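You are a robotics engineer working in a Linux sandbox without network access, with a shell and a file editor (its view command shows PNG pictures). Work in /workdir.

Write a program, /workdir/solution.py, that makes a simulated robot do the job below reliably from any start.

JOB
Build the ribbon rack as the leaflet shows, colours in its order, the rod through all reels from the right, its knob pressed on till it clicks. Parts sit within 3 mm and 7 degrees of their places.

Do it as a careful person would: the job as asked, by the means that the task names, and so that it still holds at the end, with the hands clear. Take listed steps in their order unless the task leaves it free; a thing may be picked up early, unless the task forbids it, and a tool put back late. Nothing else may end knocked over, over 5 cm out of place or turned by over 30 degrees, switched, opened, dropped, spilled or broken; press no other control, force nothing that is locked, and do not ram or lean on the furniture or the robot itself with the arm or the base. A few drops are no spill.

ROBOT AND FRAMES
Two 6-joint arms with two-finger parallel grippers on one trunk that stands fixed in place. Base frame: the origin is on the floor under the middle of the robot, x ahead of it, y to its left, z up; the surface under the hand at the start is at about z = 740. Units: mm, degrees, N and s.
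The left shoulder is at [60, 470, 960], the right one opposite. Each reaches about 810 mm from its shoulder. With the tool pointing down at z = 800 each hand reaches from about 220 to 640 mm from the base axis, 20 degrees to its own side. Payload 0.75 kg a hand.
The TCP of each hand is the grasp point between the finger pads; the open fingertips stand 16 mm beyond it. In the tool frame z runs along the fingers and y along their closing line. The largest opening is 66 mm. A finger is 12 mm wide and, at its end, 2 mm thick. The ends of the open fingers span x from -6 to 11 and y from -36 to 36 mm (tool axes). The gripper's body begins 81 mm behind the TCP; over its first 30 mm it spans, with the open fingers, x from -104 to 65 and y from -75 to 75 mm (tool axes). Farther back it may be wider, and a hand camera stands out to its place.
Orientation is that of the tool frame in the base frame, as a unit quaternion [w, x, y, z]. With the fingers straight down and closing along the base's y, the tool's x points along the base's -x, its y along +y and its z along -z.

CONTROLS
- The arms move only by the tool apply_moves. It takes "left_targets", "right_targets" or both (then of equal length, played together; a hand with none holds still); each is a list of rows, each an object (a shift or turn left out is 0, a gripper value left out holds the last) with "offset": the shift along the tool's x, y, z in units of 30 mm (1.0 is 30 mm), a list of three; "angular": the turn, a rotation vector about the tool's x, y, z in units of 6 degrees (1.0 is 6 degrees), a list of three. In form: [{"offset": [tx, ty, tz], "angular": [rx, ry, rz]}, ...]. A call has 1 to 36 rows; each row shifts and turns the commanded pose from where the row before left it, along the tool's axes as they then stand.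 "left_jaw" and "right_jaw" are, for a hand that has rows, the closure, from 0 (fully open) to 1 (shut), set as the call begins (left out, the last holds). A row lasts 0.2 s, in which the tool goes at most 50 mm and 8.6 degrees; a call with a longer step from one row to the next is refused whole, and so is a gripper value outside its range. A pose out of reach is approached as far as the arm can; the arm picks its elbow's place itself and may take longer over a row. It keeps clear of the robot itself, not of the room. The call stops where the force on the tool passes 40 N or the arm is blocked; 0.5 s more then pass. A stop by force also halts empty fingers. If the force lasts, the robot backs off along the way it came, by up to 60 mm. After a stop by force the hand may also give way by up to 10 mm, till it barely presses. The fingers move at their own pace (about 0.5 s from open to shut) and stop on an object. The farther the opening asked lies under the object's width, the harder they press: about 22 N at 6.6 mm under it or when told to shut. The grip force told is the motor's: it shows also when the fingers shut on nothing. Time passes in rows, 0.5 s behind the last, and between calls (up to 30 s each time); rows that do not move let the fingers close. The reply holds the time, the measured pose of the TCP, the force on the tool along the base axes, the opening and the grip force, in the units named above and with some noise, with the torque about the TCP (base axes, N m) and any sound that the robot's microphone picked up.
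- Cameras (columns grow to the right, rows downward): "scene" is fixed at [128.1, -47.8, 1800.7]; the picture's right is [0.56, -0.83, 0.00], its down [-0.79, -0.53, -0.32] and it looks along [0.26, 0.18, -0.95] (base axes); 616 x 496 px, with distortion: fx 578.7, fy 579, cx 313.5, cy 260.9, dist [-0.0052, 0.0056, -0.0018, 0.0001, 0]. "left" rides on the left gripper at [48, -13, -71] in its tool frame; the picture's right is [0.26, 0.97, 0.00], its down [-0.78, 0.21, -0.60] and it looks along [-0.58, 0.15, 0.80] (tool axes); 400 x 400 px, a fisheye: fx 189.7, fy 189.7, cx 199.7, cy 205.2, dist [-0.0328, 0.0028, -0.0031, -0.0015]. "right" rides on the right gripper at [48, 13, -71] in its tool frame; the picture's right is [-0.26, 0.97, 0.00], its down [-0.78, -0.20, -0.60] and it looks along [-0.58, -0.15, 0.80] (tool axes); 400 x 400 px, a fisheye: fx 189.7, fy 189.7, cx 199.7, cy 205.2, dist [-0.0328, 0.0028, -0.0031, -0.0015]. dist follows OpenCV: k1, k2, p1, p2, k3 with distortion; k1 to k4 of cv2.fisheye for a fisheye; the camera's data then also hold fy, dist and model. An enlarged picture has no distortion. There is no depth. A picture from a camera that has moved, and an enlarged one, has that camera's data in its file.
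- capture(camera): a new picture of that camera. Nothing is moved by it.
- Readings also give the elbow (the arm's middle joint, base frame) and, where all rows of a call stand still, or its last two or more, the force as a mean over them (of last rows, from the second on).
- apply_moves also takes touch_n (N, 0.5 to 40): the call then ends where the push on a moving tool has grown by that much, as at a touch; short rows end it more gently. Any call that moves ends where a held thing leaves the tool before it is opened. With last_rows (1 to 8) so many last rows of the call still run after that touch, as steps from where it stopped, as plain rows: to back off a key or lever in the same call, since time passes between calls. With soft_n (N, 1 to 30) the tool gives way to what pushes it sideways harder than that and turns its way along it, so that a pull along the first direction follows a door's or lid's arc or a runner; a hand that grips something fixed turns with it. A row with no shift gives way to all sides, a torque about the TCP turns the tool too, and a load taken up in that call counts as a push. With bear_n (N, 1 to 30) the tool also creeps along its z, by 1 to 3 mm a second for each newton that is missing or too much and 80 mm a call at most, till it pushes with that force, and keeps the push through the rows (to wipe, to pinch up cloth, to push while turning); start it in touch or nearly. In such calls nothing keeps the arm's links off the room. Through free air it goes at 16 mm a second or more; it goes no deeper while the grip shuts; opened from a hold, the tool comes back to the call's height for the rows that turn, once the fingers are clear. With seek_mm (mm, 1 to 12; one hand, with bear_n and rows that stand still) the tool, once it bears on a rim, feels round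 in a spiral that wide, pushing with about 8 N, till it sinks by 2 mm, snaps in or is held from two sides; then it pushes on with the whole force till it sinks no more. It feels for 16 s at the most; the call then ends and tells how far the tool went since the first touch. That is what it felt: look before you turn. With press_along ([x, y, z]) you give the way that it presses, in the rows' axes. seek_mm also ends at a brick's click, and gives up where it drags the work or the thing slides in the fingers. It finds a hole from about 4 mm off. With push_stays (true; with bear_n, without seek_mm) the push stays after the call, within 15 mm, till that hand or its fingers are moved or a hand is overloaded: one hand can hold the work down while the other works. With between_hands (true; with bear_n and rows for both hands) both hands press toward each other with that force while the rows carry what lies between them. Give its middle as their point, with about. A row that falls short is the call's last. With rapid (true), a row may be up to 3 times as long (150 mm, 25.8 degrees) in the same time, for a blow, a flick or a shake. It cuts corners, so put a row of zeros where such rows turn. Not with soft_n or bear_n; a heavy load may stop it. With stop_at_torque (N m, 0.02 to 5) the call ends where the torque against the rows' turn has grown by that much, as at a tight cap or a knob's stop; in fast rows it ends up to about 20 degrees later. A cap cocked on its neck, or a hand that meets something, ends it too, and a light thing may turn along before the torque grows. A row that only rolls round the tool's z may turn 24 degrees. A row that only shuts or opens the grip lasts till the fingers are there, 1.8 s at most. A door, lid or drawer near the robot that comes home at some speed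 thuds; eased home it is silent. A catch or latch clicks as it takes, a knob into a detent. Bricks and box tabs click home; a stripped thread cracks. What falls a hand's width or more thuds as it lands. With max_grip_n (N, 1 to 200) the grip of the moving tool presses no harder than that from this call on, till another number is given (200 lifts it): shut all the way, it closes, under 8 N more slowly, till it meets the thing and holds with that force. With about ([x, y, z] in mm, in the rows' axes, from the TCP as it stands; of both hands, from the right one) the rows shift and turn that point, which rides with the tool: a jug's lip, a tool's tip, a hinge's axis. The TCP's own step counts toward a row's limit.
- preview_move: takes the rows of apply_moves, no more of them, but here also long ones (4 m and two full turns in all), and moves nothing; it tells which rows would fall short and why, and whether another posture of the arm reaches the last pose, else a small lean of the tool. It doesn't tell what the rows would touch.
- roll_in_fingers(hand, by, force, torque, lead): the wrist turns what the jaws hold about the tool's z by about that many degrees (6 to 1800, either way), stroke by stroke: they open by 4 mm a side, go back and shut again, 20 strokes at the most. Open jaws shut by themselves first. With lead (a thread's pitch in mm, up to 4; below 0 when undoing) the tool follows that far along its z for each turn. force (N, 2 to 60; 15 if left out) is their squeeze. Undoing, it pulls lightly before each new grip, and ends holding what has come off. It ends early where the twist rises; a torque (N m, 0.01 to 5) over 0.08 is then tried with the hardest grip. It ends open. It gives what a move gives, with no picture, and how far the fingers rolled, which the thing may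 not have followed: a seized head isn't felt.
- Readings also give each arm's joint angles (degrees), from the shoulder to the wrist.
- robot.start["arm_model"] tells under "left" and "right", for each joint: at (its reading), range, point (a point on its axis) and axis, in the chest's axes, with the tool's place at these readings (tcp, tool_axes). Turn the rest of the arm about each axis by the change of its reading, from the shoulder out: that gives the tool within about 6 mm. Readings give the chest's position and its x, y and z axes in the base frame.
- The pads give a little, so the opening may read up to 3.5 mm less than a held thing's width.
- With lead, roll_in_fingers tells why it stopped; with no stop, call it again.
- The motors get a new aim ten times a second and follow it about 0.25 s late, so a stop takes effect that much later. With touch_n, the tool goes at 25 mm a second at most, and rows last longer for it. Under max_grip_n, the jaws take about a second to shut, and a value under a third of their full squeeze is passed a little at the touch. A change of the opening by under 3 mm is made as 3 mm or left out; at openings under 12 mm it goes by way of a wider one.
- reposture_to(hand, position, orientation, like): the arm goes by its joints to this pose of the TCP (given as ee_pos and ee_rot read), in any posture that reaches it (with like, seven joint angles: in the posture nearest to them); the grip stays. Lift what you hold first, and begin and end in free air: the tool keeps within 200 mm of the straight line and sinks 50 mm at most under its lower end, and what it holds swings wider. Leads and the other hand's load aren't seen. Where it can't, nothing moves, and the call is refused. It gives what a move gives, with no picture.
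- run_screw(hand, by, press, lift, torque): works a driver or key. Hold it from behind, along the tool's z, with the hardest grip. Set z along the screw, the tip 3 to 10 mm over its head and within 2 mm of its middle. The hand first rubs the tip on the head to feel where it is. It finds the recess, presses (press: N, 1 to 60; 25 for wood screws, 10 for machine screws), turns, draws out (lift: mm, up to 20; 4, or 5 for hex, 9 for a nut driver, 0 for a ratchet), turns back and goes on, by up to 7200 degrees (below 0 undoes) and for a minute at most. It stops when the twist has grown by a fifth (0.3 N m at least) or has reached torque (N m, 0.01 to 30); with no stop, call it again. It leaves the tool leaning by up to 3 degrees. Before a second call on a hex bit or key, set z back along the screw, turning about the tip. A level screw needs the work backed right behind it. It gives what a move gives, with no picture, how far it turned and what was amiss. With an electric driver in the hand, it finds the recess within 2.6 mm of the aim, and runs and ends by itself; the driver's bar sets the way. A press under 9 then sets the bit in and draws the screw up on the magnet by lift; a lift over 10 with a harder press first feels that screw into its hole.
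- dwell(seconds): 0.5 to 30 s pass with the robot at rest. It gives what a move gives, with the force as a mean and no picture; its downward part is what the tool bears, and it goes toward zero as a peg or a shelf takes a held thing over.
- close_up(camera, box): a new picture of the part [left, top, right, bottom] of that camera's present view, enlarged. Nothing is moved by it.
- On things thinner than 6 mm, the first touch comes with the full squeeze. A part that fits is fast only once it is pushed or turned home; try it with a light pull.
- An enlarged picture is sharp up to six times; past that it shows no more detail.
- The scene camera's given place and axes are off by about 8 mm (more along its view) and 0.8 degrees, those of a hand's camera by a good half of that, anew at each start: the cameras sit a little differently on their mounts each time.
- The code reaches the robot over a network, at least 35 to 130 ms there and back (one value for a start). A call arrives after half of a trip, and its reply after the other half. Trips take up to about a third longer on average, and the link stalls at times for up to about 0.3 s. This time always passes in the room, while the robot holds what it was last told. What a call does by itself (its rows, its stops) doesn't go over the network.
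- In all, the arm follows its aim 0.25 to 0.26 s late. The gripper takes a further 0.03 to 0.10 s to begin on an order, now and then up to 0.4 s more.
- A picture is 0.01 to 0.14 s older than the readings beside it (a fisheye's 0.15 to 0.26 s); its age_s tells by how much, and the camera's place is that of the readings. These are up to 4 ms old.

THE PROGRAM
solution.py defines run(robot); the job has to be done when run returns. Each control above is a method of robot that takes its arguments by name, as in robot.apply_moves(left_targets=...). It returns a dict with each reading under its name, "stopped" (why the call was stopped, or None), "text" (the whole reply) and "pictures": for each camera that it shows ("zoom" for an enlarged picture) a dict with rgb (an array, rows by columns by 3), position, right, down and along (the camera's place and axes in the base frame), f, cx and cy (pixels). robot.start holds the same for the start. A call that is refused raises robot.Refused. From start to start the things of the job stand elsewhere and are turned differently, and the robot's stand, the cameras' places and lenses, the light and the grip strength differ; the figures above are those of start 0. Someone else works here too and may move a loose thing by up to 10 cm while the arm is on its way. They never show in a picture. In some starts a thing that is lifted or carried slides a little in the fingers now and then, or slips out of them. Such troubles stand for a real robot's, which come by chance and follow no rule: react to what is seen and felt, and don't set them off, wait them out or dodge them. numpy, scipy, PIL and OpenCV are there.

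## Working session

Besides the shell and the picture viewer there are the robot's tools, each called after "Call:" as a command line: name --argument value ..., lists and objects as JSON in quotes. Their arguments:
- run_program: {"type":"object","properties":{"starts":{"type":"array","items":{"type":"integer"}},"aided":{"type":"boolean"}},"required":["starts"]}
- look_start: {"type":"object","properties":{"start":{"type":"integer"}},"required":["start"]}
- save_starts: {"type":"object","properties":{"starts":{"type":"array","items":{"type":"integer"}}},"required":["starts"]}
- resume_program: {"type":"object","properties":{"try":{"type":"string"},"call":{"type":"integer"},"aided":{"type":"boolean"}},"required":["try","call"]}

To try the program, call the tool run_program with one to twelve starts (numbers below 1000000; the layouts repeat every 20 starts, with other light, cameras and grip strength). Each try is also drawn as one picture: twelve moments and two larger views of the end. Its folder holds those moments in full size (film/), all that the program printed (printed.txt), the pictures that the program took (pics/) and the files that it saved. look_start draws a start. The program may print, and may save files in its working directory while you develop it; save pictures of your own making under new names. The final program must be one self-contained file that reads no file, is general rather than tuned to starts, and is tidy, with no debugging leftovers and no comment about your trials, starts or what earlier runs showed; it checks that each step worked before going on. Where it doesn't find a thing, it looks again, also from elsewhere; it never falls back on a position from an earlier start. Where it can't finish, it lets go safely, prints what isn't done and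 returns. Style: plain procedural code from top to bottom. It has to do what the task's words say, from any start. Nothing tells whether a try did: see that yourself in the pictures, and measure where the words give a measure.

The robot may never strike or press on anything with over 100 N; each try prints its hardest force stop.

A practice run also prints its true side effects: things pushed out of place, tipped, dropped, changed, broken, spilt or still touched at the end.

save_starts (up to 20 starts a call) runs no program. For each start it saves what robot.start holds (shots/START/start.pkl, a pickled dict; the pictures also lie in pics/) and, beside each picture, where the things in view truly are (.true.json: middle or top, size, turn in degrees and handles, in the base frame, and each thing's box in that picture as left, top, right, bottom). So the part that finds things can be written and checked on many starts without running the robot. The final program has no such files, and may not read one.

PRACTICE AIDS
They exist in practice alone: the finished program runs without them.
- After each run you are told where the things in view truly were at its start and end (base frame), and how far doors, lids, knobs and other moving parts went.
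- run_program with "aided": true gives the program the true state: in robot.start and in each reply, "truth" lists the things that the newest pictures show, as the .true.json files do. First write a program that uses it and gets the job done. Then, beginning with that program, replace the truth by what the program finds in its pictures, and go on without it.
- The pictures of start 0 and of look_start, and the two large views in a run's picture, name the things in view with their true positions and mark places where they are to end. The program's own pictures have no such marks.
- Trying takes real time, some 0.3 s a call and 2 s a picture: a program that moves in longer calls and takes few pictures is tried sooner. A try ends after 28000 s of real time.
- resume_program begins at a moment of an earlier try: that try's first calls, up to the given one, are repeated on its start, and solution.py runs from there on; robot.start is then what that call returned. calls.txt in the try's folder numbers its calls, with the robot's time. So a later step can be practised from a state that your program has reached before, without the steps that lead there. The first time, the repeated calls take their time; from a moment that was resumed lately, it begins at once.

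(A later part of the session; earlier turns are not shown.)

```bash
cd /workdir/dev; cat src/geo.py src/shape.py src/parts.py
```

```text
import numpy as np
import cv2
from scipy.optimize import linear_sum_assignment
from scipy.spatial import ConvexHull

SIDE = {"left": 1.0, "right": -1.0}
SHOULDER = {hand: np.array([60.0, 470.0 * side, 960.0]) for hand, side in SIDE.items()}
UPPER_ARM = np.array([59.6, 0.0, 300.0])
FOREARM = 300.0
ARM_REACH = np.linalg.norm(UPPER_ARM) + FOREARM
HAND = 199.7
JOINT_RANGE = np.radians([[-175, 175], [-104, 70], [2, 178], [-175, 175], [-105, 126], [-175, 175]])
EX, EY, EZ = np.eye(3)


def unit(v):
    v = np.asarray(v, float)
    return v / np.linalg.norm(v)


def rot(v):
    """Rotation matrix of a rotation vector (radians)."""
    return cv2.Rodrigues(np.asarray(v, float))[0]


def rotvec(R):
    angle = np.arccos(np.clip((np.trace(R) - 1) / 2, -1, 1))
    if angle > 3.0:
        return cv2.Rodrigues(np.ascontiguousarray(R))[0].ravel()
    v = np.array([R[2, 1] - R[1, 2], R[0, 2] - R[2, 0], R[1, 0] - R[0, 1]]) / 2
    return v if angle < 1e-6 else v * angle / np.sin(angle)


def pose(p=(0, 0, 0), R=None):
    T = np.eye(4)
    T[:3, 3] = p
    if R is not None:
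        T[:3, :3] = R
    return T


def turn(axis, degrees):
    return pose(R=rot(np.asarray(axis, float) * np.radians(degrees)))


def shift(x=0.0, y=0.0, z=0.0):
    return pose((x, y, z))


def inv(T):
    return pose(-T[:3, :3].T @ T[:3, 3], T[:3, :3].T)


def apply(T, points):
    return np.asarray(points, float) @ T[:3, :3].T + T[:3, 3]


def small(d):
    """Pose of six numbers: a shift (mm) and a rotation vector (radians)."""
    return pose(d[:3], rot(d[3:]))


def six(T):
    return np.concatenate([T[:3, 3], rotvec(T[:3, :3])])


def yaw_of(T):
    return np.degrees(np.arctan2(T[1, 0], T[0, 0]))


def wrap(degrees):
    return (degrees + 180) % 360 - 180


def from_quat(q):
    w, x, y, z = unit(q)
    return np.array([[1 - 2 * (y * y + z * z), 2 * (x * y - w * z), 2 * (x * z + w * y)],
                     [2 * (x * y + w * z), 1 - 2 * (x * x + z * z), 2 * (y * z - w * x)],
                     [2 * (x * z - w * y), 2 * (y * z + w * x), 1 - 2 * (x * x + y * y)]])


def to_quat(R):
    v = rotvec(R)
    angle = np.linalg.norm(v)
    return [float(np.cos(angle / 2))] + [float(c) for c in v / max(angle, 1e-9) * np.sin(angle / 2)]


def about_y(a):
    return np.array([[np.cos(a), 0, np.sin(a)], [0, 1, 0], [-np.sin(a), 0, np.cos(a)]])


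def about_z(a):
    return np.array([[np.cos(a), -np.sin(a), 0], [np.sin(a), np.cos(a), 0], [0, 0, 1]])


def chain(hand, q):
    """Tool pose at the joint angles q, with a point on each joint's axis and the axes."""
    shoulder = SHOULDER[hand]
    R1 = about_z(q[0]) @ about_y(q[1])
    elbow = shoulder + R1 @ UPPER_ARM
    R2 = R1 @ about_y(q[2])
    wrist = elbow + R2[:, 2] * FOREARM
    R4 = R2 @ about_z(q[3]) @ about_y(q[4])
    R5 = R4 @ about_z(q[5])
    points = np.array([shoulder, shoulder, elbow, wrist, wrist, wrist])
    axes = np.array([EZ, R1[:, 1], R1[:, 1], R2[:, 2], R4[:, 1], R4[:, 2]])
    return pose(wrist + R5[:, 2] * HAND, R5), points, axes


def joints_for(hand, T):
    """Joint angles (elbow up, wrist bent down) for a tool pose, and the reach left over in mm."""
    w = T[:3, 3] - T[:3, 2] * HAND - SHOULDER[hand]
    upper = np.linalg.norm(UPPER_ARM)
    crook = np.arctan2(UPPER_ARM[0], UPPER_ARM[2])
    d = np.linalg.norm(w)
    bend = np.arccos(np.clip((d * d - upper ** 2 - FOREARM ** 2) / (2 * upper * FOREARM), -1, 1))
    lean = np.arctan2(np.hypot(w[0], w[1]), w[2]) - np.arctan2(FOREARM * np.sin(bend), upper + FOREARM * np.cos(bend))
    q = [np.arctan2(w[1], w[0]), lean - crook, bend + crook]
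    W = (about_z(q[0]) @ about_y(q[1] + q[2])).T @ T[:3, :3]
    q += [np.arctan2(W[1, 2], W[0, 2]), np.arccos(np.clip(W[2, 2], -1, 1)), np.arctan2(W[2, 1], -W[2, 0])]
    return np.array(q), ARM_REACH - d


# ---------------------------------------------------------------- shapes of the parts
# A shape holds points along its edges (with their directions), convex solids that hide what is
# behind them, and round sides, whose outline depends on the view.

def new_shape():
    return {"points": np.zeros((0, 3)), "tangents": np.zeros((0, 3)), "grooves": np.zeros(0, bool),
            "solids": [], "corners": np.zeros((0, 3)), "rounds": []}


def add_line(shape, corners, closed=False, step=3.0, groove=False):
    corners = np.asarray(corners, float)
    if closed:
        corners = np.vstack([corners, corners[:1]])
    for a, b in zip(corners[:-1], corners[1:]):
        n = max(1, int(np.linalg.norm(b - a) / step))
        shape["points"] = np.vstack([shape["points"], a + (b - a) * ((np.arange(n) + 0.5) / n)[:, None]])
        shape["tangents"] = np.vstack([shape["tangents"], np.tile(unit(b - a), (n, 1))])
        shape["grooves"] = np.append(shape["grooves"], [groove] * n)


def ring(x, y, z, radius, n=32):
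    a = np.arange(n) * 2 * np.pi / n
    return np.column_stack([np.full(n, x), y + radius * np.cos(a), z + radius * np.sin(a)])


def add_ring(shape, x, y, z, radius, n=32):
    add_line(shape, ring(x, y, z, radius / np.cos(np.pi / n), n), closed=True, step=99)


def add_solid(shape, corners):
    planes = np.unique(ConvexHull(corners).equations.round(5), axis=0)
    centre = np.mean(corners, axis=0)
    shape["corners"] = np.vstack([shape["corners"], corners])
    shape["solids"].append((planes, centre, np.linalg.norm(np.asarray(corners) - centre, axis=1).max()))


def box_corners(xs, ys, zs):
    return np.array([[x, y, z] for x in xs for y in ys for z in zs], float)


def level_frame(xs, ys, z):
    return [[xs[0], ys[0], z], [xs[1], ys[0], z], [xs[1], ys[1], z], [xs[0], ys[1], z]]


def add_box(shape, xs, ys, zs, foot=False, step=3.0):
    add_solid(shape, box_corners(xs, ys, zs))
    add_line(shape, level_frame(xs, ys, zs[1]), True, step)
    if foot:
        add_line(shape, level_frame(xs, ys, zs[0]), True, step)
    for x in xs:
        for y in ys:
            add_line(shape, [[x, y, zs[0]], [x, y, zs[1]]], step=step)


def add_round(shape, x0, x1, r0, r1=None):
    r1 = r0 if r1 is None else r1
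    shape["rounds"].append((x0, x1, r0, r1, np.zeros(3)))
    add_solid(shape, np.vstack([ring(x0, 0, 0, r0, 16), ring(x1, 0, 0, r1, 16)]))


def joined(parts):
    """One shape of several, each given with the place of its origin."""
    shape = new_shape()
    for part, at in parts:
        for key, offset in (("points", at), ("corners", at), ("tangents", 0), ("grooves", False)):
            shape[key] = np.concatenate([shape[key], part[key] + offset])
        shape["rounds"] += [(*sizes, origin + at) for *sizes, origin in part["rounds"]]
        shape["solids"] += [(planes - np.outer(planes[:, :3] @ at, [0, 0, 0, 1]), centre + at, radius)
                            for planes, centre, radius in part["solids"]]
    return shape


def outline(shape, eye):
    """Edge points, directions and groove marks of a shape as seen from eye (in the shape's frame)."""
    points, tangents, grooves = [shape["points"]], [shape["tangents"]], [shape["grooves"]]
    for x0, x1, r0, r1, origin in shape["rounds"]:
        ex, ey, ez = eye - origin
        cosine = (r0 + (r1 - r0) / (x1 - x0) * (ex - x0)) / max(np.hypot(ey, ez), 1e-6)
        if abs(cosine) < 0.98:
            n = max(min(6, int(abs(x1 - x0)) + 1), int(abs(x1 - x0) / 2.5))
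            t = ((np.arange(n) + 0.5) / n)[:, None]
            for a in np.arctan2(ez, ey) + np.array([-1, 1]) * np.arccos(cosine):
                p, q = np.array([[x, r * np.cos(a), r * np.sin(a)] for x, r in ((x0, r0), (x1, r1))])
                points.append(origin + p + (q - p) * t)
                tangents.append(np.tile(unit(q - p), (n, 1)))
                grooves.append(np.zeros(n, bool))
    return np.vstack(points), np.vstack(tangents), np.concatenate(grooves)


def hidden(points, eye, solids, grown=-0.25):
    """Which points are hidden from eye by the solids, each grown by so many mm."""
    rays = points - eye
    lengths = np.linalg.norm(rays, axis=1)
    result = np.zeros(len(points), bool)
    for planes, centre, radius in solids:
        along = rays @ (centre - eye) / lengths
        near = np.flatnonzero((np.sum((centre - eye) ** 2) - along ** 2 < (radius + abs(grown)) ** 2) & ~result)
        if len(near):
            rate = rays[near] @ planes[:, :3].T
            t = (grown - planes[:, :3] @ eye - planes[:, 3]) / np.where(np.abs(rate) < 1e-9, 1e-9, rate)
            first = np.where(rate <= -1e-9, t, 0).max(axis=1)
            last = np.where(rate > -1e-9, t, 1).min(axis=1)
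            result[near] = first < last
    return result


# The rack's frame: origin under the middle of the base, x to the right, y to the back, z up.
# Every part has the same axes as it has in the finished rack.

TABLE = 740.0
WORKTOP = np.array([(x, y, TABLE) for x in range(190, 660, 5) for y in range(-480, 580, 5)])
WORKTOP_CELLS = (94, 212)
BASE_TOP = 18.0
SLOT_FLOOR = 8.0
END_X = (-80.0, 80.0)
DIVIDER_X = (-46.5, -15.5, 15.5, 46.5)
BAY_X = (-62.0, -31.0, 0.0, 31.0, 62.0)
ROD_Y = 10.0
HOLE_Z = 44.5
REEL_Z = 48.8
NOTCH_Y = -32.0
NOTCH_Z = 64.0
ROD_LENGTH = 184.0
REELS = ["reel %d" % k for k in range(5)]
PINCH = np.array([3.2, 0.0, 11.0])
ROD_Z = SLOT_FLOOR + HOLE_Z
SEAT = {"end 0": shift(END_X[0], 0, SLOT_FLOOR), "end 1": shift(END_X[1], 0, SLOT_FLOOR),
        **{"divider %d" % k: shift(x, ROD_Y, SLOT_FLOOR) for k, x in enumerate(DIVIDER_X)},
        **{name: shift(x, ROD_Y, REEL_Z) for name, x in zip(REELS, BAY_X)},
        "rod": shift(84.5, ROD_Y, ROD_Z), "knob": shift(-95, ROD_Y, ROD_Z),
        "bar": shift(0, NOTCH_Y, SLOT_FLOOR + NOTCH_Z + 6)}


def base_shape():
    shape = new_shape()
    slots = sorted([(x, 4.87, -46.8, 46.8) for x in END_X] + [(x, 2.3, -20.9, 40.9) for x in DIVIDER_X])
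    add_solid(shape, box_corners((-99.6, 99.6), (-57.6, 57.6), (0, SLOT_FLOOR)))
    add_line(shape, level_frame((-100, 100), (-58, 58), BASE_TOP - 1), True)
    add_line(shape, level_frame((-99.6, 99.6), (-57.6, 57.6), 0), True)
    walls = [-100] + [x + k * half for x, half, _, _ in slots for k in (-1, 1)] + [100]
    for xs in zip(walls[::2], walls[1::2]):
        add_solid(shape, box_corners(xs, (-58, 58), (0, BASE_TOP - 1)))
    for x, half, front, back in slots:
        add_line(shape, level_frame((x - half, x + half), (front, back), BASE_TOP - 1), True)
        for ys in ((-58, front), (back, 58)):
            add_solid(shape, box_corners((x - half - 1, x + half + 1), ys, (0, BASE_TOP - 1)))
            for side in (x - half - 0.6, x + half + 0.6):
                add_line(shape, [[side, ys[0] + 1, BASE_TOP], [side, ys[1] - 1, BASE_TOP]], groove=True)
    for x in BAY_X:
        for y in (ROD_Y - 18, ROD_Y + 18):
            add_box(shape, (x - 12.2, x + 12.2), (y - 3, y + 3), (BASE_TOP - 1, 23.5))
    return shape


def plate_shape(half, profile, pieces, hole_y):
    shape = new_shape()
    for x in (-half, half):
        add_line(shape, [(x, y, z) for y, z in profile], True, 2.0)
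        add_ring(shape, x, hole_y, HOLE_Z, 4.85, 12)
    for piece in pieces:
        add_solid(shape, [(x, y, z) for x in (-half, half) for y, z in piece])
    for y, z in profile:
        if z == 0 or len(pieces) > 1:
            add_line(shape, [(-half, y, z), (half, y, z)], step=1.3)
    return shape


def end_shape():
    back = [(46, 0), (46, 62), (41, 72), (32, 76), (-23.5, 76), (-25.5, 74)]
    notch = [(-25.5, NOTCH_Z), (-38.5, NOTCH_Z)]
    horn = [(-38.5, 74), (-40.5, 76), (-46, 76), (-46, 0)]
    pieces = [back + [(-25.5, 0)], notch + [(-46, 0), (46, 0)], horn + [(-38.5, 0)]]
    return plate_shape(4.5, back + notch + horn, pieces, ROD_Y)


def divider_shape():
    profile = [(-30, 0), (30, 0)] + [(30 * np.cos(a), 49.4 + 23.7 * np.sin(a)) for a in np.linspace(0, np.pi, 17)]
    return plate_shape(2.0, profile, [profile], 0.0)


def reel_shape():
    shape = new_shape()
    add_round(shape, -10.3, 10.3, 27.5)
    for k in (-1, 1):
        add_round(shape, 10.3 * k, 12 * k, 29)
        for x, radius, n in ((12, 29, 64), (10.3, 29, 64), (10.2, 27.6, 48), (12, 20.9, 40), (12, 11, 24), (12, 6.35, 12)):
            add_ring(shape, k * x, 0, 0, radius, n)
    return shape


def rod_shape():
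    """The origin is where the shaft meets the head; the tip points along -x."""
    shape = new_shape()
    add_round(shape, 6 - ROD_LENGTH, 0, 4)
    add_round(shape, -ROD_LENGTH, 6 - ROD_LENGTH, 1.6, 4)
    add_round(shape, 0.3, 17.6, 12)
    for x, radius, n in ((-ROD_LENGTH, 1.6, 8), (0.3, 11.7, 32), (17.6, 11.7, 32)):
        add_ring(shape, x, 0, 0, radius, n)
    return shape


def knob_shape():
    """The hole opens along +x."""
    shape = new_shape()
    add_round(shape, -8.8, 9.5, 12)
    add_round(shape, -10, -8.8, 10.8, 12)
    for x, radius in ((-10, 10.8), (-8.8, 12), (9.5, 12)):
        add_ring(shape, x, 0, 0, radius, 40)
    add_ring(shape, 9.5, 0, 0, 4.5, 16)
    return shape


def bar_shape():
    shape = new_shape()
    add_box(shape, (-94.8, 94.8), (-5.8, 5.8), (-5.8, 5.8), foot=True, step=2.0)
    return shape


def stand_shape():
    shape = new_shape()
    add_box(shape, (-120, 120), (-40, 40), (0, 6), foot=True)
    for xs in ((-120, -105), (-95, -62.8), (-57.2, -22.8), (-17.2, 17.2), (22.8, 57.2), (62.8, 95), (105, 120)):
        add_box(shape, xs, (-40, 40), (6, 18.5))
    return shape


def cradle_shape():
    shape = new_shape()
    add_box(shape, (-135, 135), (-30, 30), (0, 5.5), foot=True)
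    for ys in ((-23, -15), (15, 23)):
        add_box(shape, (-130, 130), ys, (5.5, 12.8))
    return shape


def rest_shape():
    shape = new_shape()
    add_box(shape, (-60, 60), (-55, 55), (0, 4), foot=True)
    for xs in ((-55, -45), (45, 55)):
        add_box(shape, xs, (-55, 55), (4, 15.7))
    return shape


def on_leaflet(across, up):
    return np.array([across, 0.53 * up, 0.848 * up])


def leaflet_shape():
    shape = new_shape()
    sheet = [on_leaflet(across, up) for across, up in ((-212.5, 0), (212.5, 0), (212.5, 298), (-212.5, 298))]
    add_line(shape, sheet, True, 6.0)
    add_solid(shape, np.vstack([sheet, sheet + 2 * EY]))
    return shape


def finger_shape(width):
    """Both fingers in the tool's frame, at an opening."""
    shape = new_shape()
    for k in (-1, 1):
        near, far, outer, near_root, far_root, outer_root = np.array([
            [8.45, 0.2, 16.1], [-1.95, 0.2, 16.1], [8.45, 1.1, 16.1],
            [18.75, 6.1, -40], [-21.6, 5.5, -40], [18.75, 28.2, -40]]) * [1, k, 1] + [0, k * width / 2, 0]
        for edge in ((near, far), (near, near_root), (far, far_root), (outer, outer_root)):
            add_line(shape, edge, step=2.0)
        add_solid(shape, [near, far, outer, near_root, far_root, outer_root,
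                          far + outer - near, far_root + outer_root - near_root])
        add_solid(shape, box_corners((-30, 26), k * (width / 2 + np.array([6.5, 33])), (-80, -41)))
    return shape


SHAPES = {"base": base_shape(), "end": end_shape(), "divider": divider_shape(), "reel": reel_shape(),
          "rod": rod_shape(), "knob": knob_shape(), "bar": bar_shape(), "stand": stand_shape(),
          "cradle": cradle_shape(), "rest": rest_shape(), "leaflet": leaflet_shape()}


def kind_of(name):
    return name.split()[0]


def shape_of(name):
    return SHAPES[kind_of(name)]
```

```bash
cd /workdir/dev; cat src/fit.py src/belief.py src/room.py
```

```text
# ---------------------------------------------------------------- fitting shapes to pictures

def camera_pose(picture):
    U, _, V = np.linalg.svd(np.array([picture["right"], picture["down"], picture["along"]]).T)
    return pose(picture["position"], U @ V)


def project(lens, points):
    """Pixels of points given in the camera's frame."""
    points = np.asarray(points, float)
    if lens.get("model") == "fisheye":
        r = np.hypot(points[..., 0], points[..., 1]) + 1e-9
        t = np.arctan2(r, points[..., 2])
        k = lens["dist"]
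        scale = t * (1 + k[0] * t ** 2 + k[1] * t ** 4 + k[2] * t ** 6 + k[3] * t ** 8) / r
    else:
        scale = 1 / np.maximum(points[..., 2], 1e-3)
    return points[..., :2] * (scale * lens["f"])[..., None] + [lens["cx"], lens["cy"]]


def prepare(picture):
    """A picture with the slopes of its brightness and of its two colour differences."""
    view = {k: picture[k] for k in ("rgb", "f", "cx", "cy", "model", "dist") if k in picture}
    rgb = picture["rgb"].astype(np.float32)
    logs = np.log(cv2.GaussianBlur(rgb, (0, 0), 0.8) + 0.25 * np.median(rgb) + 4)
    red, green, blue = cv2.split(logs)
    layers = cv2.merge([(red + green + blue) / 3, 1.3 * (red - green), 0.9 * ((red + green) / 2 - blue)])
    view["dx"] = cv2.Sobel(layers, cv2.CV_32F, 1, 0, scale=1 / 8)
    view["dy"] = cv2.Sobel(layers, cv2.CV_32F, 0, 1, scale=1 / 8)
    view["light"], view["layers"] = layers[..., 0].copy(), layers
    view["grain"] = max(float(np.median(np.linalg.norm(view["dx"], axis=2))), 0.002)
    return view


def sample(image, pixels):
    pixels = pixels.astype(np.float32)
    return cv2.remap(image, pixels[..., 0], pixels[..., 1], cv2.INTER_LINEAR, borderMode=cv2.BORDER_REPLICATE)


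def in_picture(view, pixels, margin=3):
    height, width = view["rgb"].shape[:2]
    return np.all((pixels > margin) & (pixels < np.array([width, height]) - 1 - margin), axis=-1)


def visible_edges(view, shape, T, others):
    """The edge points of a shape at T (camera frame) that show, given other (shape, pose, margin)s."""
    eye = inv(T)[:3, 3]
    points, tangents, grooves = outline(shape, eye)
    seen = apply(T, points)
    keep = (seen[:, 2] > 15) & in_picture(view, project(view, seen))
    keep[keep] = ~hidden(points[keep], eye, shape["solids"])
    for other, place, margin in others:
        back = inv(place)
        keep[keep] = ~hidden(apply(back, seen[keep]), back[:3, 3], other["solids"], margin)
    return points[keep], tangents[keep], grooves[keep]


def linearise(view, T, points, tangents):
    """Pixels of edge points, the edges' normals there, and the pixels' change with the shape's six numbers."""
    seen = apply(T, points)
    pixels = project(view, seen)
    by_axis = np.stack([project(view, seen + 0.01 * T[:3, k]) - pixels for k in range(3)], axis=2) * 100
    along = np.einsum("nij,nj->ni", by_axis, tangents)
    normals = along[:, ::-1] * [1, -1] / (np.linalg.norm(along, axis=1, keepdims=True) + 1e-9)
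    return pixels, normals, np.concatenate([by_axis, np.cross(points[:, None, :], by_axis)], axis=2)


def edge_candidates(view, pixels, normals, grooves, reach):
    """Offsets along each normal of the four strongest edges (or dark lines) nearby, and their strengths."""
    steps = np.arange(-reach - 1, reach + 1.01, 0.5)
    across = normals[:, ::-1] * [1, -1]
    at = pixels[:, None, :] + steps[None, :, None] * normals[:, None, :]
    lanes = [at + k * across[:, None, :] for k in (-1.5, 0, 1.5)]
    dx, dy = (sum(sample(view[name], lane) for lane in lanes) / 3 for name in ("dx", "dy"))
    response = np.linalg.norm(dx * normals[:, None, :1] + dy * normals[:, None, 1:], axis=2)
    response -= np.linalg.norm(dx * across[:, None, :1] + dy * across[:, None, 1:], axis=2)
    if grooves.any():
        line, side = at[grooves], 2.0 * normals[grooves][:, None, :]
        left, middle, right = (sample(view["light"], line + k * side) for k in (-1, 0, 1))
        response[grooves] = ((left + right) / 2 - middle - 0.25 * np.abs(left - right)) / 2
    before, here, after = response[:, :-2], response[:, 1:-1], response[:, 2:]
    peaks = np.where((here > before) & (here >= after), here, 0)
    offsets = steps[1:-1] + 0.25 * (before - after) / np.minimum(before - 2 * here + after, -1e-9)
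    best = np.argsort(-peaks, axis=1)[:, :4]
    excess = np.maximum(np.take_along_axis(peaks, best, 1) - 1.2 * view["grain"], 0)
    return np.clip(np.take_along_axis(offsets, best, 1), -reach - 2, reach + 2), excess / (excess + 0.02)


def edge_maps(view, blur, masks=(1,) * 8):
    """For eight directions, how near each pixel is to an edge with that normal."""
    maps = []
    for a, mask in zip(np.arange(8) * np.pi / 8, masks):
        c, s = np.float32(np.cos(a)), np.float32(np.sin(a))
        response = np.linalg.norm(view["dx"] * c + view["dy"] * s, axis=2)
        response -= np.linalg.norm(view["dy"] * c - view["dx"] * s, axis=2) + 1.5 * view["grain"]
        response = np.maximum(response, 0) * mask
        response = cv2.dilate(response / (response + np.float32(0.025)), np.ones((blur, blur), np.uint8))
        maps.append(cv2.GaussianBlur(response, (0, 0), blur / 2))
    return np.array(maps)


def direction_bins(normals):
    return np.round(np.arctan2(normals[:, 1], normals[:, 0]) * 8 / np.pi).astype(int) % 8


def search_pose(view, pixels, normals, change, spread):
    """The few changes of pose within the spread (a covariance) that lay most edge points on edges."""
    rng = np.random.default_rng(0)
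    root, some = np.linalg.cholesky(spread), rng.permutation(len(pixels))[:250]
    pixels, bins, change = pixels[some], direction_bins(normals[some]), change[some] @ root
    power, ways = np.linalg.eigh(np.einsum("nij,nik->jk", change, change) / len(change))
    sizes = np.sqrt(np.maximum(power, 1e-9))
    if sizes.max() < 1.5:
        return [np.zeros(6)]
    tries = 1.25 * rng.standard_normal((3000, 6)) * np.minimum(1, sizes / 4) @ ways.T
    for blur in (7, 5, 3, 3):
        if blur not in view:
            view[blur] = edge_maps(view, blur)
        maps, at = view[blur], np.rint(pixels[:, :, None] + change @ tries.T).astype(int)
        score = maps[bins[:, None], np.clip(at[:, 1], 0, maps.shape[1] - 1), np.clip(at[:, 0], 0, maps.shape[2] - 1)]
        ranked, kept = tries[np.argsort(0.002 * np.sum(tries ** 2, axis=1) - score.mean(axis=0))[:400]], []
        while len(ranked) and len(kept) < 12:
            kept.append(ranked[0])
            ranked = ranked[np.linalg.norm((ranked - ranked[0]) @ ways * sizes, axis=1) > 1.5 * blur]
        jitter = rng.standard_normal((len(kept), 120, 6)) * np.minimum(0.6, 0.45 * blur / sizes) @ ways.T
        tries = np.vstack([kept, (np.array(kept)[:, None, :] + jitter).reshape(-1, 6)])
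    return [root @ k for k in kept[:3]]


def refine_pose(view, shape, T0, spread, others, change):
    """Pulls a shape onto the edges in a picture. The pose is T0 @ small(change), in the camera's frame."""
    stiffness = np.linalg.inv(spread)
    for reach, widths in ((6, (3.0, 2.2, 1.6, 1.2)), (3, (1.2, 0.9, 0.7, 0.6, 0.6))):
        T = T0 @ small(change)
        points, tangents, grooves = visible_edges(view, shape, T, others)
        if len(points) < 12:
            return None
        pixels, normals, by_pose = linearise(view, T, points, tangents)
        offsets, strengths = edge_candidates(view, pixels, normals, grooves, reach)
        rows, step = np.einsum("ni,nij->nj", normals, by_pose), np.zeros(6)
        for width in widths:
            misses = offsets - (rows @ step)[:, None]
            shares = strengths * np.exp(-0.5 * (misses / width) ** 2)
            total = shares.sum(axis=1)
            weights = total / (total + 0.15) / max(1, len(rows) / 150)
            targets = (shares * offsets).sum(axis=1) / (total + 1e-12)
            info = rows.T @ (rows * weights[:, None])
            step = np.linalg.solve(info + stiffness, rows.T @ (weights * targets) - stiffness @ change)
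        change = six(small(change) @ small(step))
    support = (strengths * np.exp(-0.5 * (offsets - (rows @ step)[:, None]) ** 2)).max(axis=1)
    return {"pose": T0 @ small(change), "change": change, "info": info, "count": len(rows),
            "match": float(support.mean()), "odd": float(change @ stiffness @ change)}


def fit_shape(view, shape, T0, spread, others=(), aside=np.inf):
    """Best pose of a shape near T0 (camera frame) in a picture, or None.
    It is sought no farther than about aside (mm) across the line of sight."""
    points, tangents, _ = visible_edges(view, shape, T0, others)
    if len(points) < 12:
        return None
    ray, narrow = unit(inv(T0)[:3, 3]), np.linalg.inv(spread)
    narrow[:3, :3] += (np.eye(3) - np.outer(ray, ray)) / aside ** 2
    starts = search_pose(view, *linearise(view, T0, points, tangents), np.linalg.inv(narrow))
    fits = [refine_pose(view, shape, T0, spread, others, start) for start in starts]
    return max((f for f in fits if f), key=lambda f: f["match"] - 0.002 * f["odd"], default=None)


# ---------------------------------------------------------------- what is known, and how well
# One Kalman filter holds the poses of the things, of the cameras on their mounts, and the errors of
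# the joints' readings. Each entry has six numbers and hangs on a parent (None: the room).

def spread_of(mm, degrees):
    return np.diag(np.concatenate([np.ones(3) * mm, np.ones(3) * np.radians(degrees)]) ** 2)


def seen_from(T):
    """Turns six numbers of a small move in an outer frame into those in the frame T."""
    R, p = T[:3, :3], T[:3, 3]
    return np.block([[R.T, R.T @ np.cross(p, np.eye(3))], [np.zeros((3, 3)), R.T]])


def upright_spread(T, across, up, tip, spin, about=(0, 0, 0)):
    """Spread of a pose T, given across and along the room's vertical (mm and degrees)."""
    A = seen_from(pose(R=T[:3, :3]) @ pose(-np.asarray(about)))
    return A @ spread_of([across, across, up], [tip, tip, spin]) @ A.T


def believe(w, name, value, spread, parent=None):
    if name not in w["rows"]:
        w["rows"][name] = np.arange(6) + len(w["cov"])
        w["cov"] = np.pad(w["cov"], (0, 6))
    rows = w["rows"][name]
    w["cov"][rows, :] = w["cov"][:, rows] = 0
    w["value"][name], w["parent"][name] = value, parent
    loosen(w, name, spread)


def loosen(w, name, spread):
    w["cov"][np.ix_(w["rows"][name], w["rows"][name])] += spread


def nudged(value, change):
    return value + change if value.ndim == 1 else value @ small(change)


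def where(w, name):
    """The pose in the room of a thing, a camera or a hand's tool."""
    if name is None:
        return np.eye(4)
    if name in SIDE:
        return chain(name, w["joints"][name] + w["value"][name + " joints"])[0] @ w["value"][name]
    return where(w, w["parent"][name]) @ w["value"][name]


def between(w, a, b):
    return inv(where(w, a)) @ where(w, b)


def lineage(w, name):
    if name is None:
        return []
    return [name, name + " joints"] if name in SIDE else [name] + lineage(w, w["parent"][name])


def sensitivity(w, a, b):
    """How the pose of b, seen from a, changes with the filter's numbers."""
    back = between(w, b, a)
    J = np.zeros((6, len(w["cov"])))
    for name in set(lineage(w, a)) ^ set(lineage(w, b)):
        value = w["value"][name]
        for row, step in zip(w["rows"][name], np.eye(6) * 1e-4):
            w["value"][name] = nudged(value, step)
            J[:, row] = six(back @ between(w, a, b)) / 1e-4
        w["value"][name] = value
    return J


def absorb(w, J, spread, fit):
    """Takes a fitted pose into the filter."""
    gain = w["cov"] @ J.T @ np.linalg.inv(spread)
    change = gain @ fit["change"]
    w["cov"] -= gain @ (spread - np.linalg.inv(np.linalg.inv(spread) + fit["info"])) @ gain.T
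    w["cov"] = (w["cov"] + w["cov"].T) / 2
    for name, rows in w["rows"].items():
        w["value"][name] = nudged(w["value"][name], change[rows])


def forget(w, name):
    """Leaves a thing, and all that stands on it, out of the known things."""
    w["things"] = [other for other in w["things"] if name not in (other, w["parent"][other])]


def hang(w, name, parent, value, spread):
    believe(w, name, value, spread, parent)
    w["things"] = [other for other in w["things"] if other != name] + [name]


ARM_SLACK = spread_of(1.0, 0.3)
FIT_ERROR = spread_of(0.15, 0.1)


def take_reading(w, hand, T):
    """Notes a tool's pose as read. The arm's remaining error is forgotten as the arm moves on."""
    moved = six(inv(w["read"].get(hand, T)) @ T)
    w["read"][hand], w["joints"][hand] = T, joints_for(hand, T)[0]
    kept = np.exp(-np.linalg.norm(moved[:3]) / 200 - np.linalg.norm(moved[3:]) / 0.8)
    rows = w["rows"][hand]
    w["cov"][rows, :] *= kept
    w["cov"][:, rows] *= kept
    w["value"][hand] = small(kept * six(w["value"][hand]))
    loosen(w, hand, (1 - kept ** 2) * ARM_SLACK)


def take_reply(w, reply):
    w["reply"] = reply
    w["clicked"] |= any(sound in reply["text"].partition("heard:")[2] for sound in ("snap", "click"))
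    for hand in SIDE:
        take_reading(w, hand, pose(reply[hand + "_ee_pos"], from_quat(reply[hand + "_ee_rot"])))


def new_world(robot):
    start = robot.start
    w = {"robot": robot, "rows": {}, "value": {}, "parent": {}, "cov": np.zeros((0, 0)), "things": [],
         "read": {}, "joints": {}, "aim": {}, "mount": {}, "lens": start["pictures"], "calibrated": [], "colour": {},
         "lost": [], "clicked": False}
    believe(w, "scene camera", camera_pose(start["pictures"]["scene"]), spread_of([4, 4, 8], 0.5))
    for hand in SIDE:
        believe(w, hand, np.eye(4), ARM_SLACK)
        believe(w, hand + " joints", np.zeros(6), np.diag(np.radians([0.7, 0.7, 0.8, 2.5, 2.2, 4.5]) ** 2))
    take_reply(w, start)
    for hand in SIDE:
        w["mount"][hand] = inv(w["read"][hand]) @ camera_pose(start["pictures"][hand])
        believe(w, hand + " camera", w["mount"][hand], spread_of([3.5, 3.5, 5], 0.4), hand)
    return w


# ---------------------------------------------------------------- looking

def opening(w, hand):
    return w["reply"][hand + "_grip_width"]


def corners_of(w, name):
    return apply(where(w, name), shape_of(name)["corners"])


def snap(w, camera, points, margin=0.06):
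    """An enlarged picture that covers the points, as far as the camera sees them."""
    lens = w["lens"][camera]
    seen = apply(inv(where(w, camera + " camera")), points)
    slopes = np.clip(seen[:, :2] / np.maximum(seen[:, 2:], 10), -1.1, 1.1)
    height, width = lens["rgb"].shape[:2]
    half = (slopes.max(axis=0) - slopes.min(axis=0)) / 2 + margin
    half = max(half[0] / width, half[1] / height, 0.09 / lens["f"]) * np.array([width, height])
    middle = (slopes.max(axis=0) + slopes.min(axis=0)) / 2
    window = np.clip(middle + half * np.array([[-1, -1], [1, -1], [1, 1], [-1, 1]]), -1.15, 1.15)
    a, b, c, d = project(lens, np.column_stack([window, np.ones(4)]))
    left, top = np.clip([max(a[0], d[0]), max(a[1], b[1])], 0, [width - 30, height - 30])
    right, bottom = np.clip([min(b[0], c[0]), min(c[1], d[1])], [left + 24, top + 24], [width, height])
    reply = w["robot"].close_up(camera=camera, box=[int(left), int(top), int(right), int(bottom)])
    picture = reply["pictures"]["zoom"]
    if camera in SIDE:
        w["mount"][camera] = w["mount"][camera] @ small(0.1 * six(inv(w["read"][camera] @ w["mount"][camera]) @ camera_pose(picture)))
        take_reading(w, camera, camera_pose(picture) @ inv(w["mount"][camera]))
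    return prepare(picture)


def screens(w, camera, but):
    """All that may stand between a camera and a thing."""
    back = inv(where(w, camera + " camera"))
    found = [(shape_of(name), back @ where(w, name), 0.4) for name in w["things"] if name != but]
    return found + [(finger_shape(opening(w, hand)), back @ where(w, hand), 0.8) for hand in SIDE if hand != but]


def match(w, camera, view, name, shape=None, aside=np.inf):
    """Fits a thing, or a hand's fingers, to a picture just taken."""
    J = sensitivity(w, camera + " camera", name)
    spread = J @ w["cov"] @ J.T + FIT_ERROR
    shape = shape or (finger_shape(opening(w, name)) if name in SIDE else shape_of(name))
    fit = fit_shape(view, shape, between(w, camera + " camera", name), spread, screens(w, camera, name), aside)
    return fit and dict(fit, J=J, spread=spread)


def observe(w, camera, view, name, least=0.35, shape=None, aside=np.inf):
    """Updates the filter from what a picture just taken shows of a thing. Tells whether it was there."""
    fit = match(w, camera, view, name, shape, aside)
    if fit is None or fit["match"] < least:
        return False
    absorb(w, fit["J"], fit["spread"], fit)
    return True


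# ---------------------------------------------------------------- keeping clear of things

def hull_of(corners, step=3.5):
    """A convex body: its planes, points along its edges, and the middle and half size of its box."""
    hull = ConvexHull(corners)
    skin = [corners[hull.vertices]]
    for face, others in enumerate(hull.neighbors):
        for other in others:
            if other > face and hull.equations[face, :3] @ hull.equations[other, :3] < 0.9999:
                a, b = corners[np.intersect1d(hull.simplices[face], hull.simplices[other])]
                skin.append(np.linspace(a, b, int(np.linalg.norm(b - a) / step) + 2)[1:-1])
    centre = (corners.min(axis=0) + corners.max(axis=0)) / 2
    return {"planes": np.unique(hull.equations.round(5), axis=0), "skin": np.vstack(skin), "centre": centre,
            "half": corners.max(axis=0) - centre}


BODIES = {kind: hull_of(shape["corners"]) for kind, shape in SHAPES.items()}
BODIES["base"] = hull_of(box_corners((-100, 100), (-58, 58), (0, BASE_TOP)))
FINGERS = [hull_of(corners) for corners in np.split(finger_shape(0)["corners"], 4)]
WRIST = [hull_of(box_corners(*sides)) for sides in (
    ((-28, 28), (-76, 76), (-108, -76)), ((28, 66), (-27, 27), (-92, -61)),
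    ((-106, -28), (-25, 25), (-142, -81)), ((-38, 38), (-38, 38), (-225, -108)))]
ROBOT = [(hull_of(box_corners((0, 182), (-620, 620), (780, 836)), 10), np.eye(4))] + [
    (hull_of(np.vstack([ring(x, 0, 0, 85, 8) for x in (-20, 130)]), 10), shift(*at) @ turn(EY, 90)) for at in SHOULDER.values()]


def body_of(name):
    return BODIES[kind_of(name)]


def middle_of(w, name):
    return apply(where(w, name), body_of(name)["centre"])


def gripper(T, width):
    """The bodies of a gripper, each with its pose."""
    return [(b, T @ shift(y=np.sign(b["centre"][1]) * width / 2)) for b in FINGERS] + [(b, T) for b in WRIST]


def held(w, hand):
    return next((name for name in w["things"] if w["parent"][name] == hand), None)


def load_of(w, hand, T, width=None):
    """The bodies that move with a hand."""
    name = held(w, hand)
    bodies = gripper(T, opening(w, hand) if width is None else width)
    return bodies + [(body_of(name), T @ w["value"][name])] if name else bodies


def standing(w, but=()):
    """The bodies of the robot's platform and of the things that no hand holds."""
    return ROBOT + [(body_of(name), where(w, name)) for name in w["things"] if name not in but and w["parent"][name] not in SIDE]


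def other_hand(hand):
    return "right" if hand == "left" else "left"


def in_the_way(w, hand, but=()):
    other = other_hand(hand)
    return standing(w, but) + load_of(w, other, where(w, other))


def gap(movers, others, enough=30.0):
    """About the least distance between two sets of bodies; below 0 where they overlap."""
    if not others:
        return enough
    centres = np.array([apply(T, body["centre"]) for body, T in others])
    halves = np.array([np.abs(T[:3, :3]) @ body["half"] for body, T in others])
    for a, A in movers:
        apart = (np.abs(centres - apply(A, a["centre"])) - halves - np.abs(A[:3, :3]) @ a["half"]).max(axis=1)
        for k in np.flatnonzero(apart < enough):
            b, B = others[k]
            T = inv(B) @ A
            depths = apply(T, a["skin"]) @ b["planes"][:, :3].T + b["planes"][:, 3]
            if depths.min(axis=0).max() < enough:
                back = apply(inv(T), b["skin"]) @ a["planes"][:, :3].T + a["planes"][:, 3]
                enough = min(enough, depths.max(axis=1).min(), back.max(axis=1).min())
    return enough


def over_table(movers):
    return min((body["skin"] @ T[2, :3]).min() + T[2, 3] for body, T in movers) - TABLE
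```

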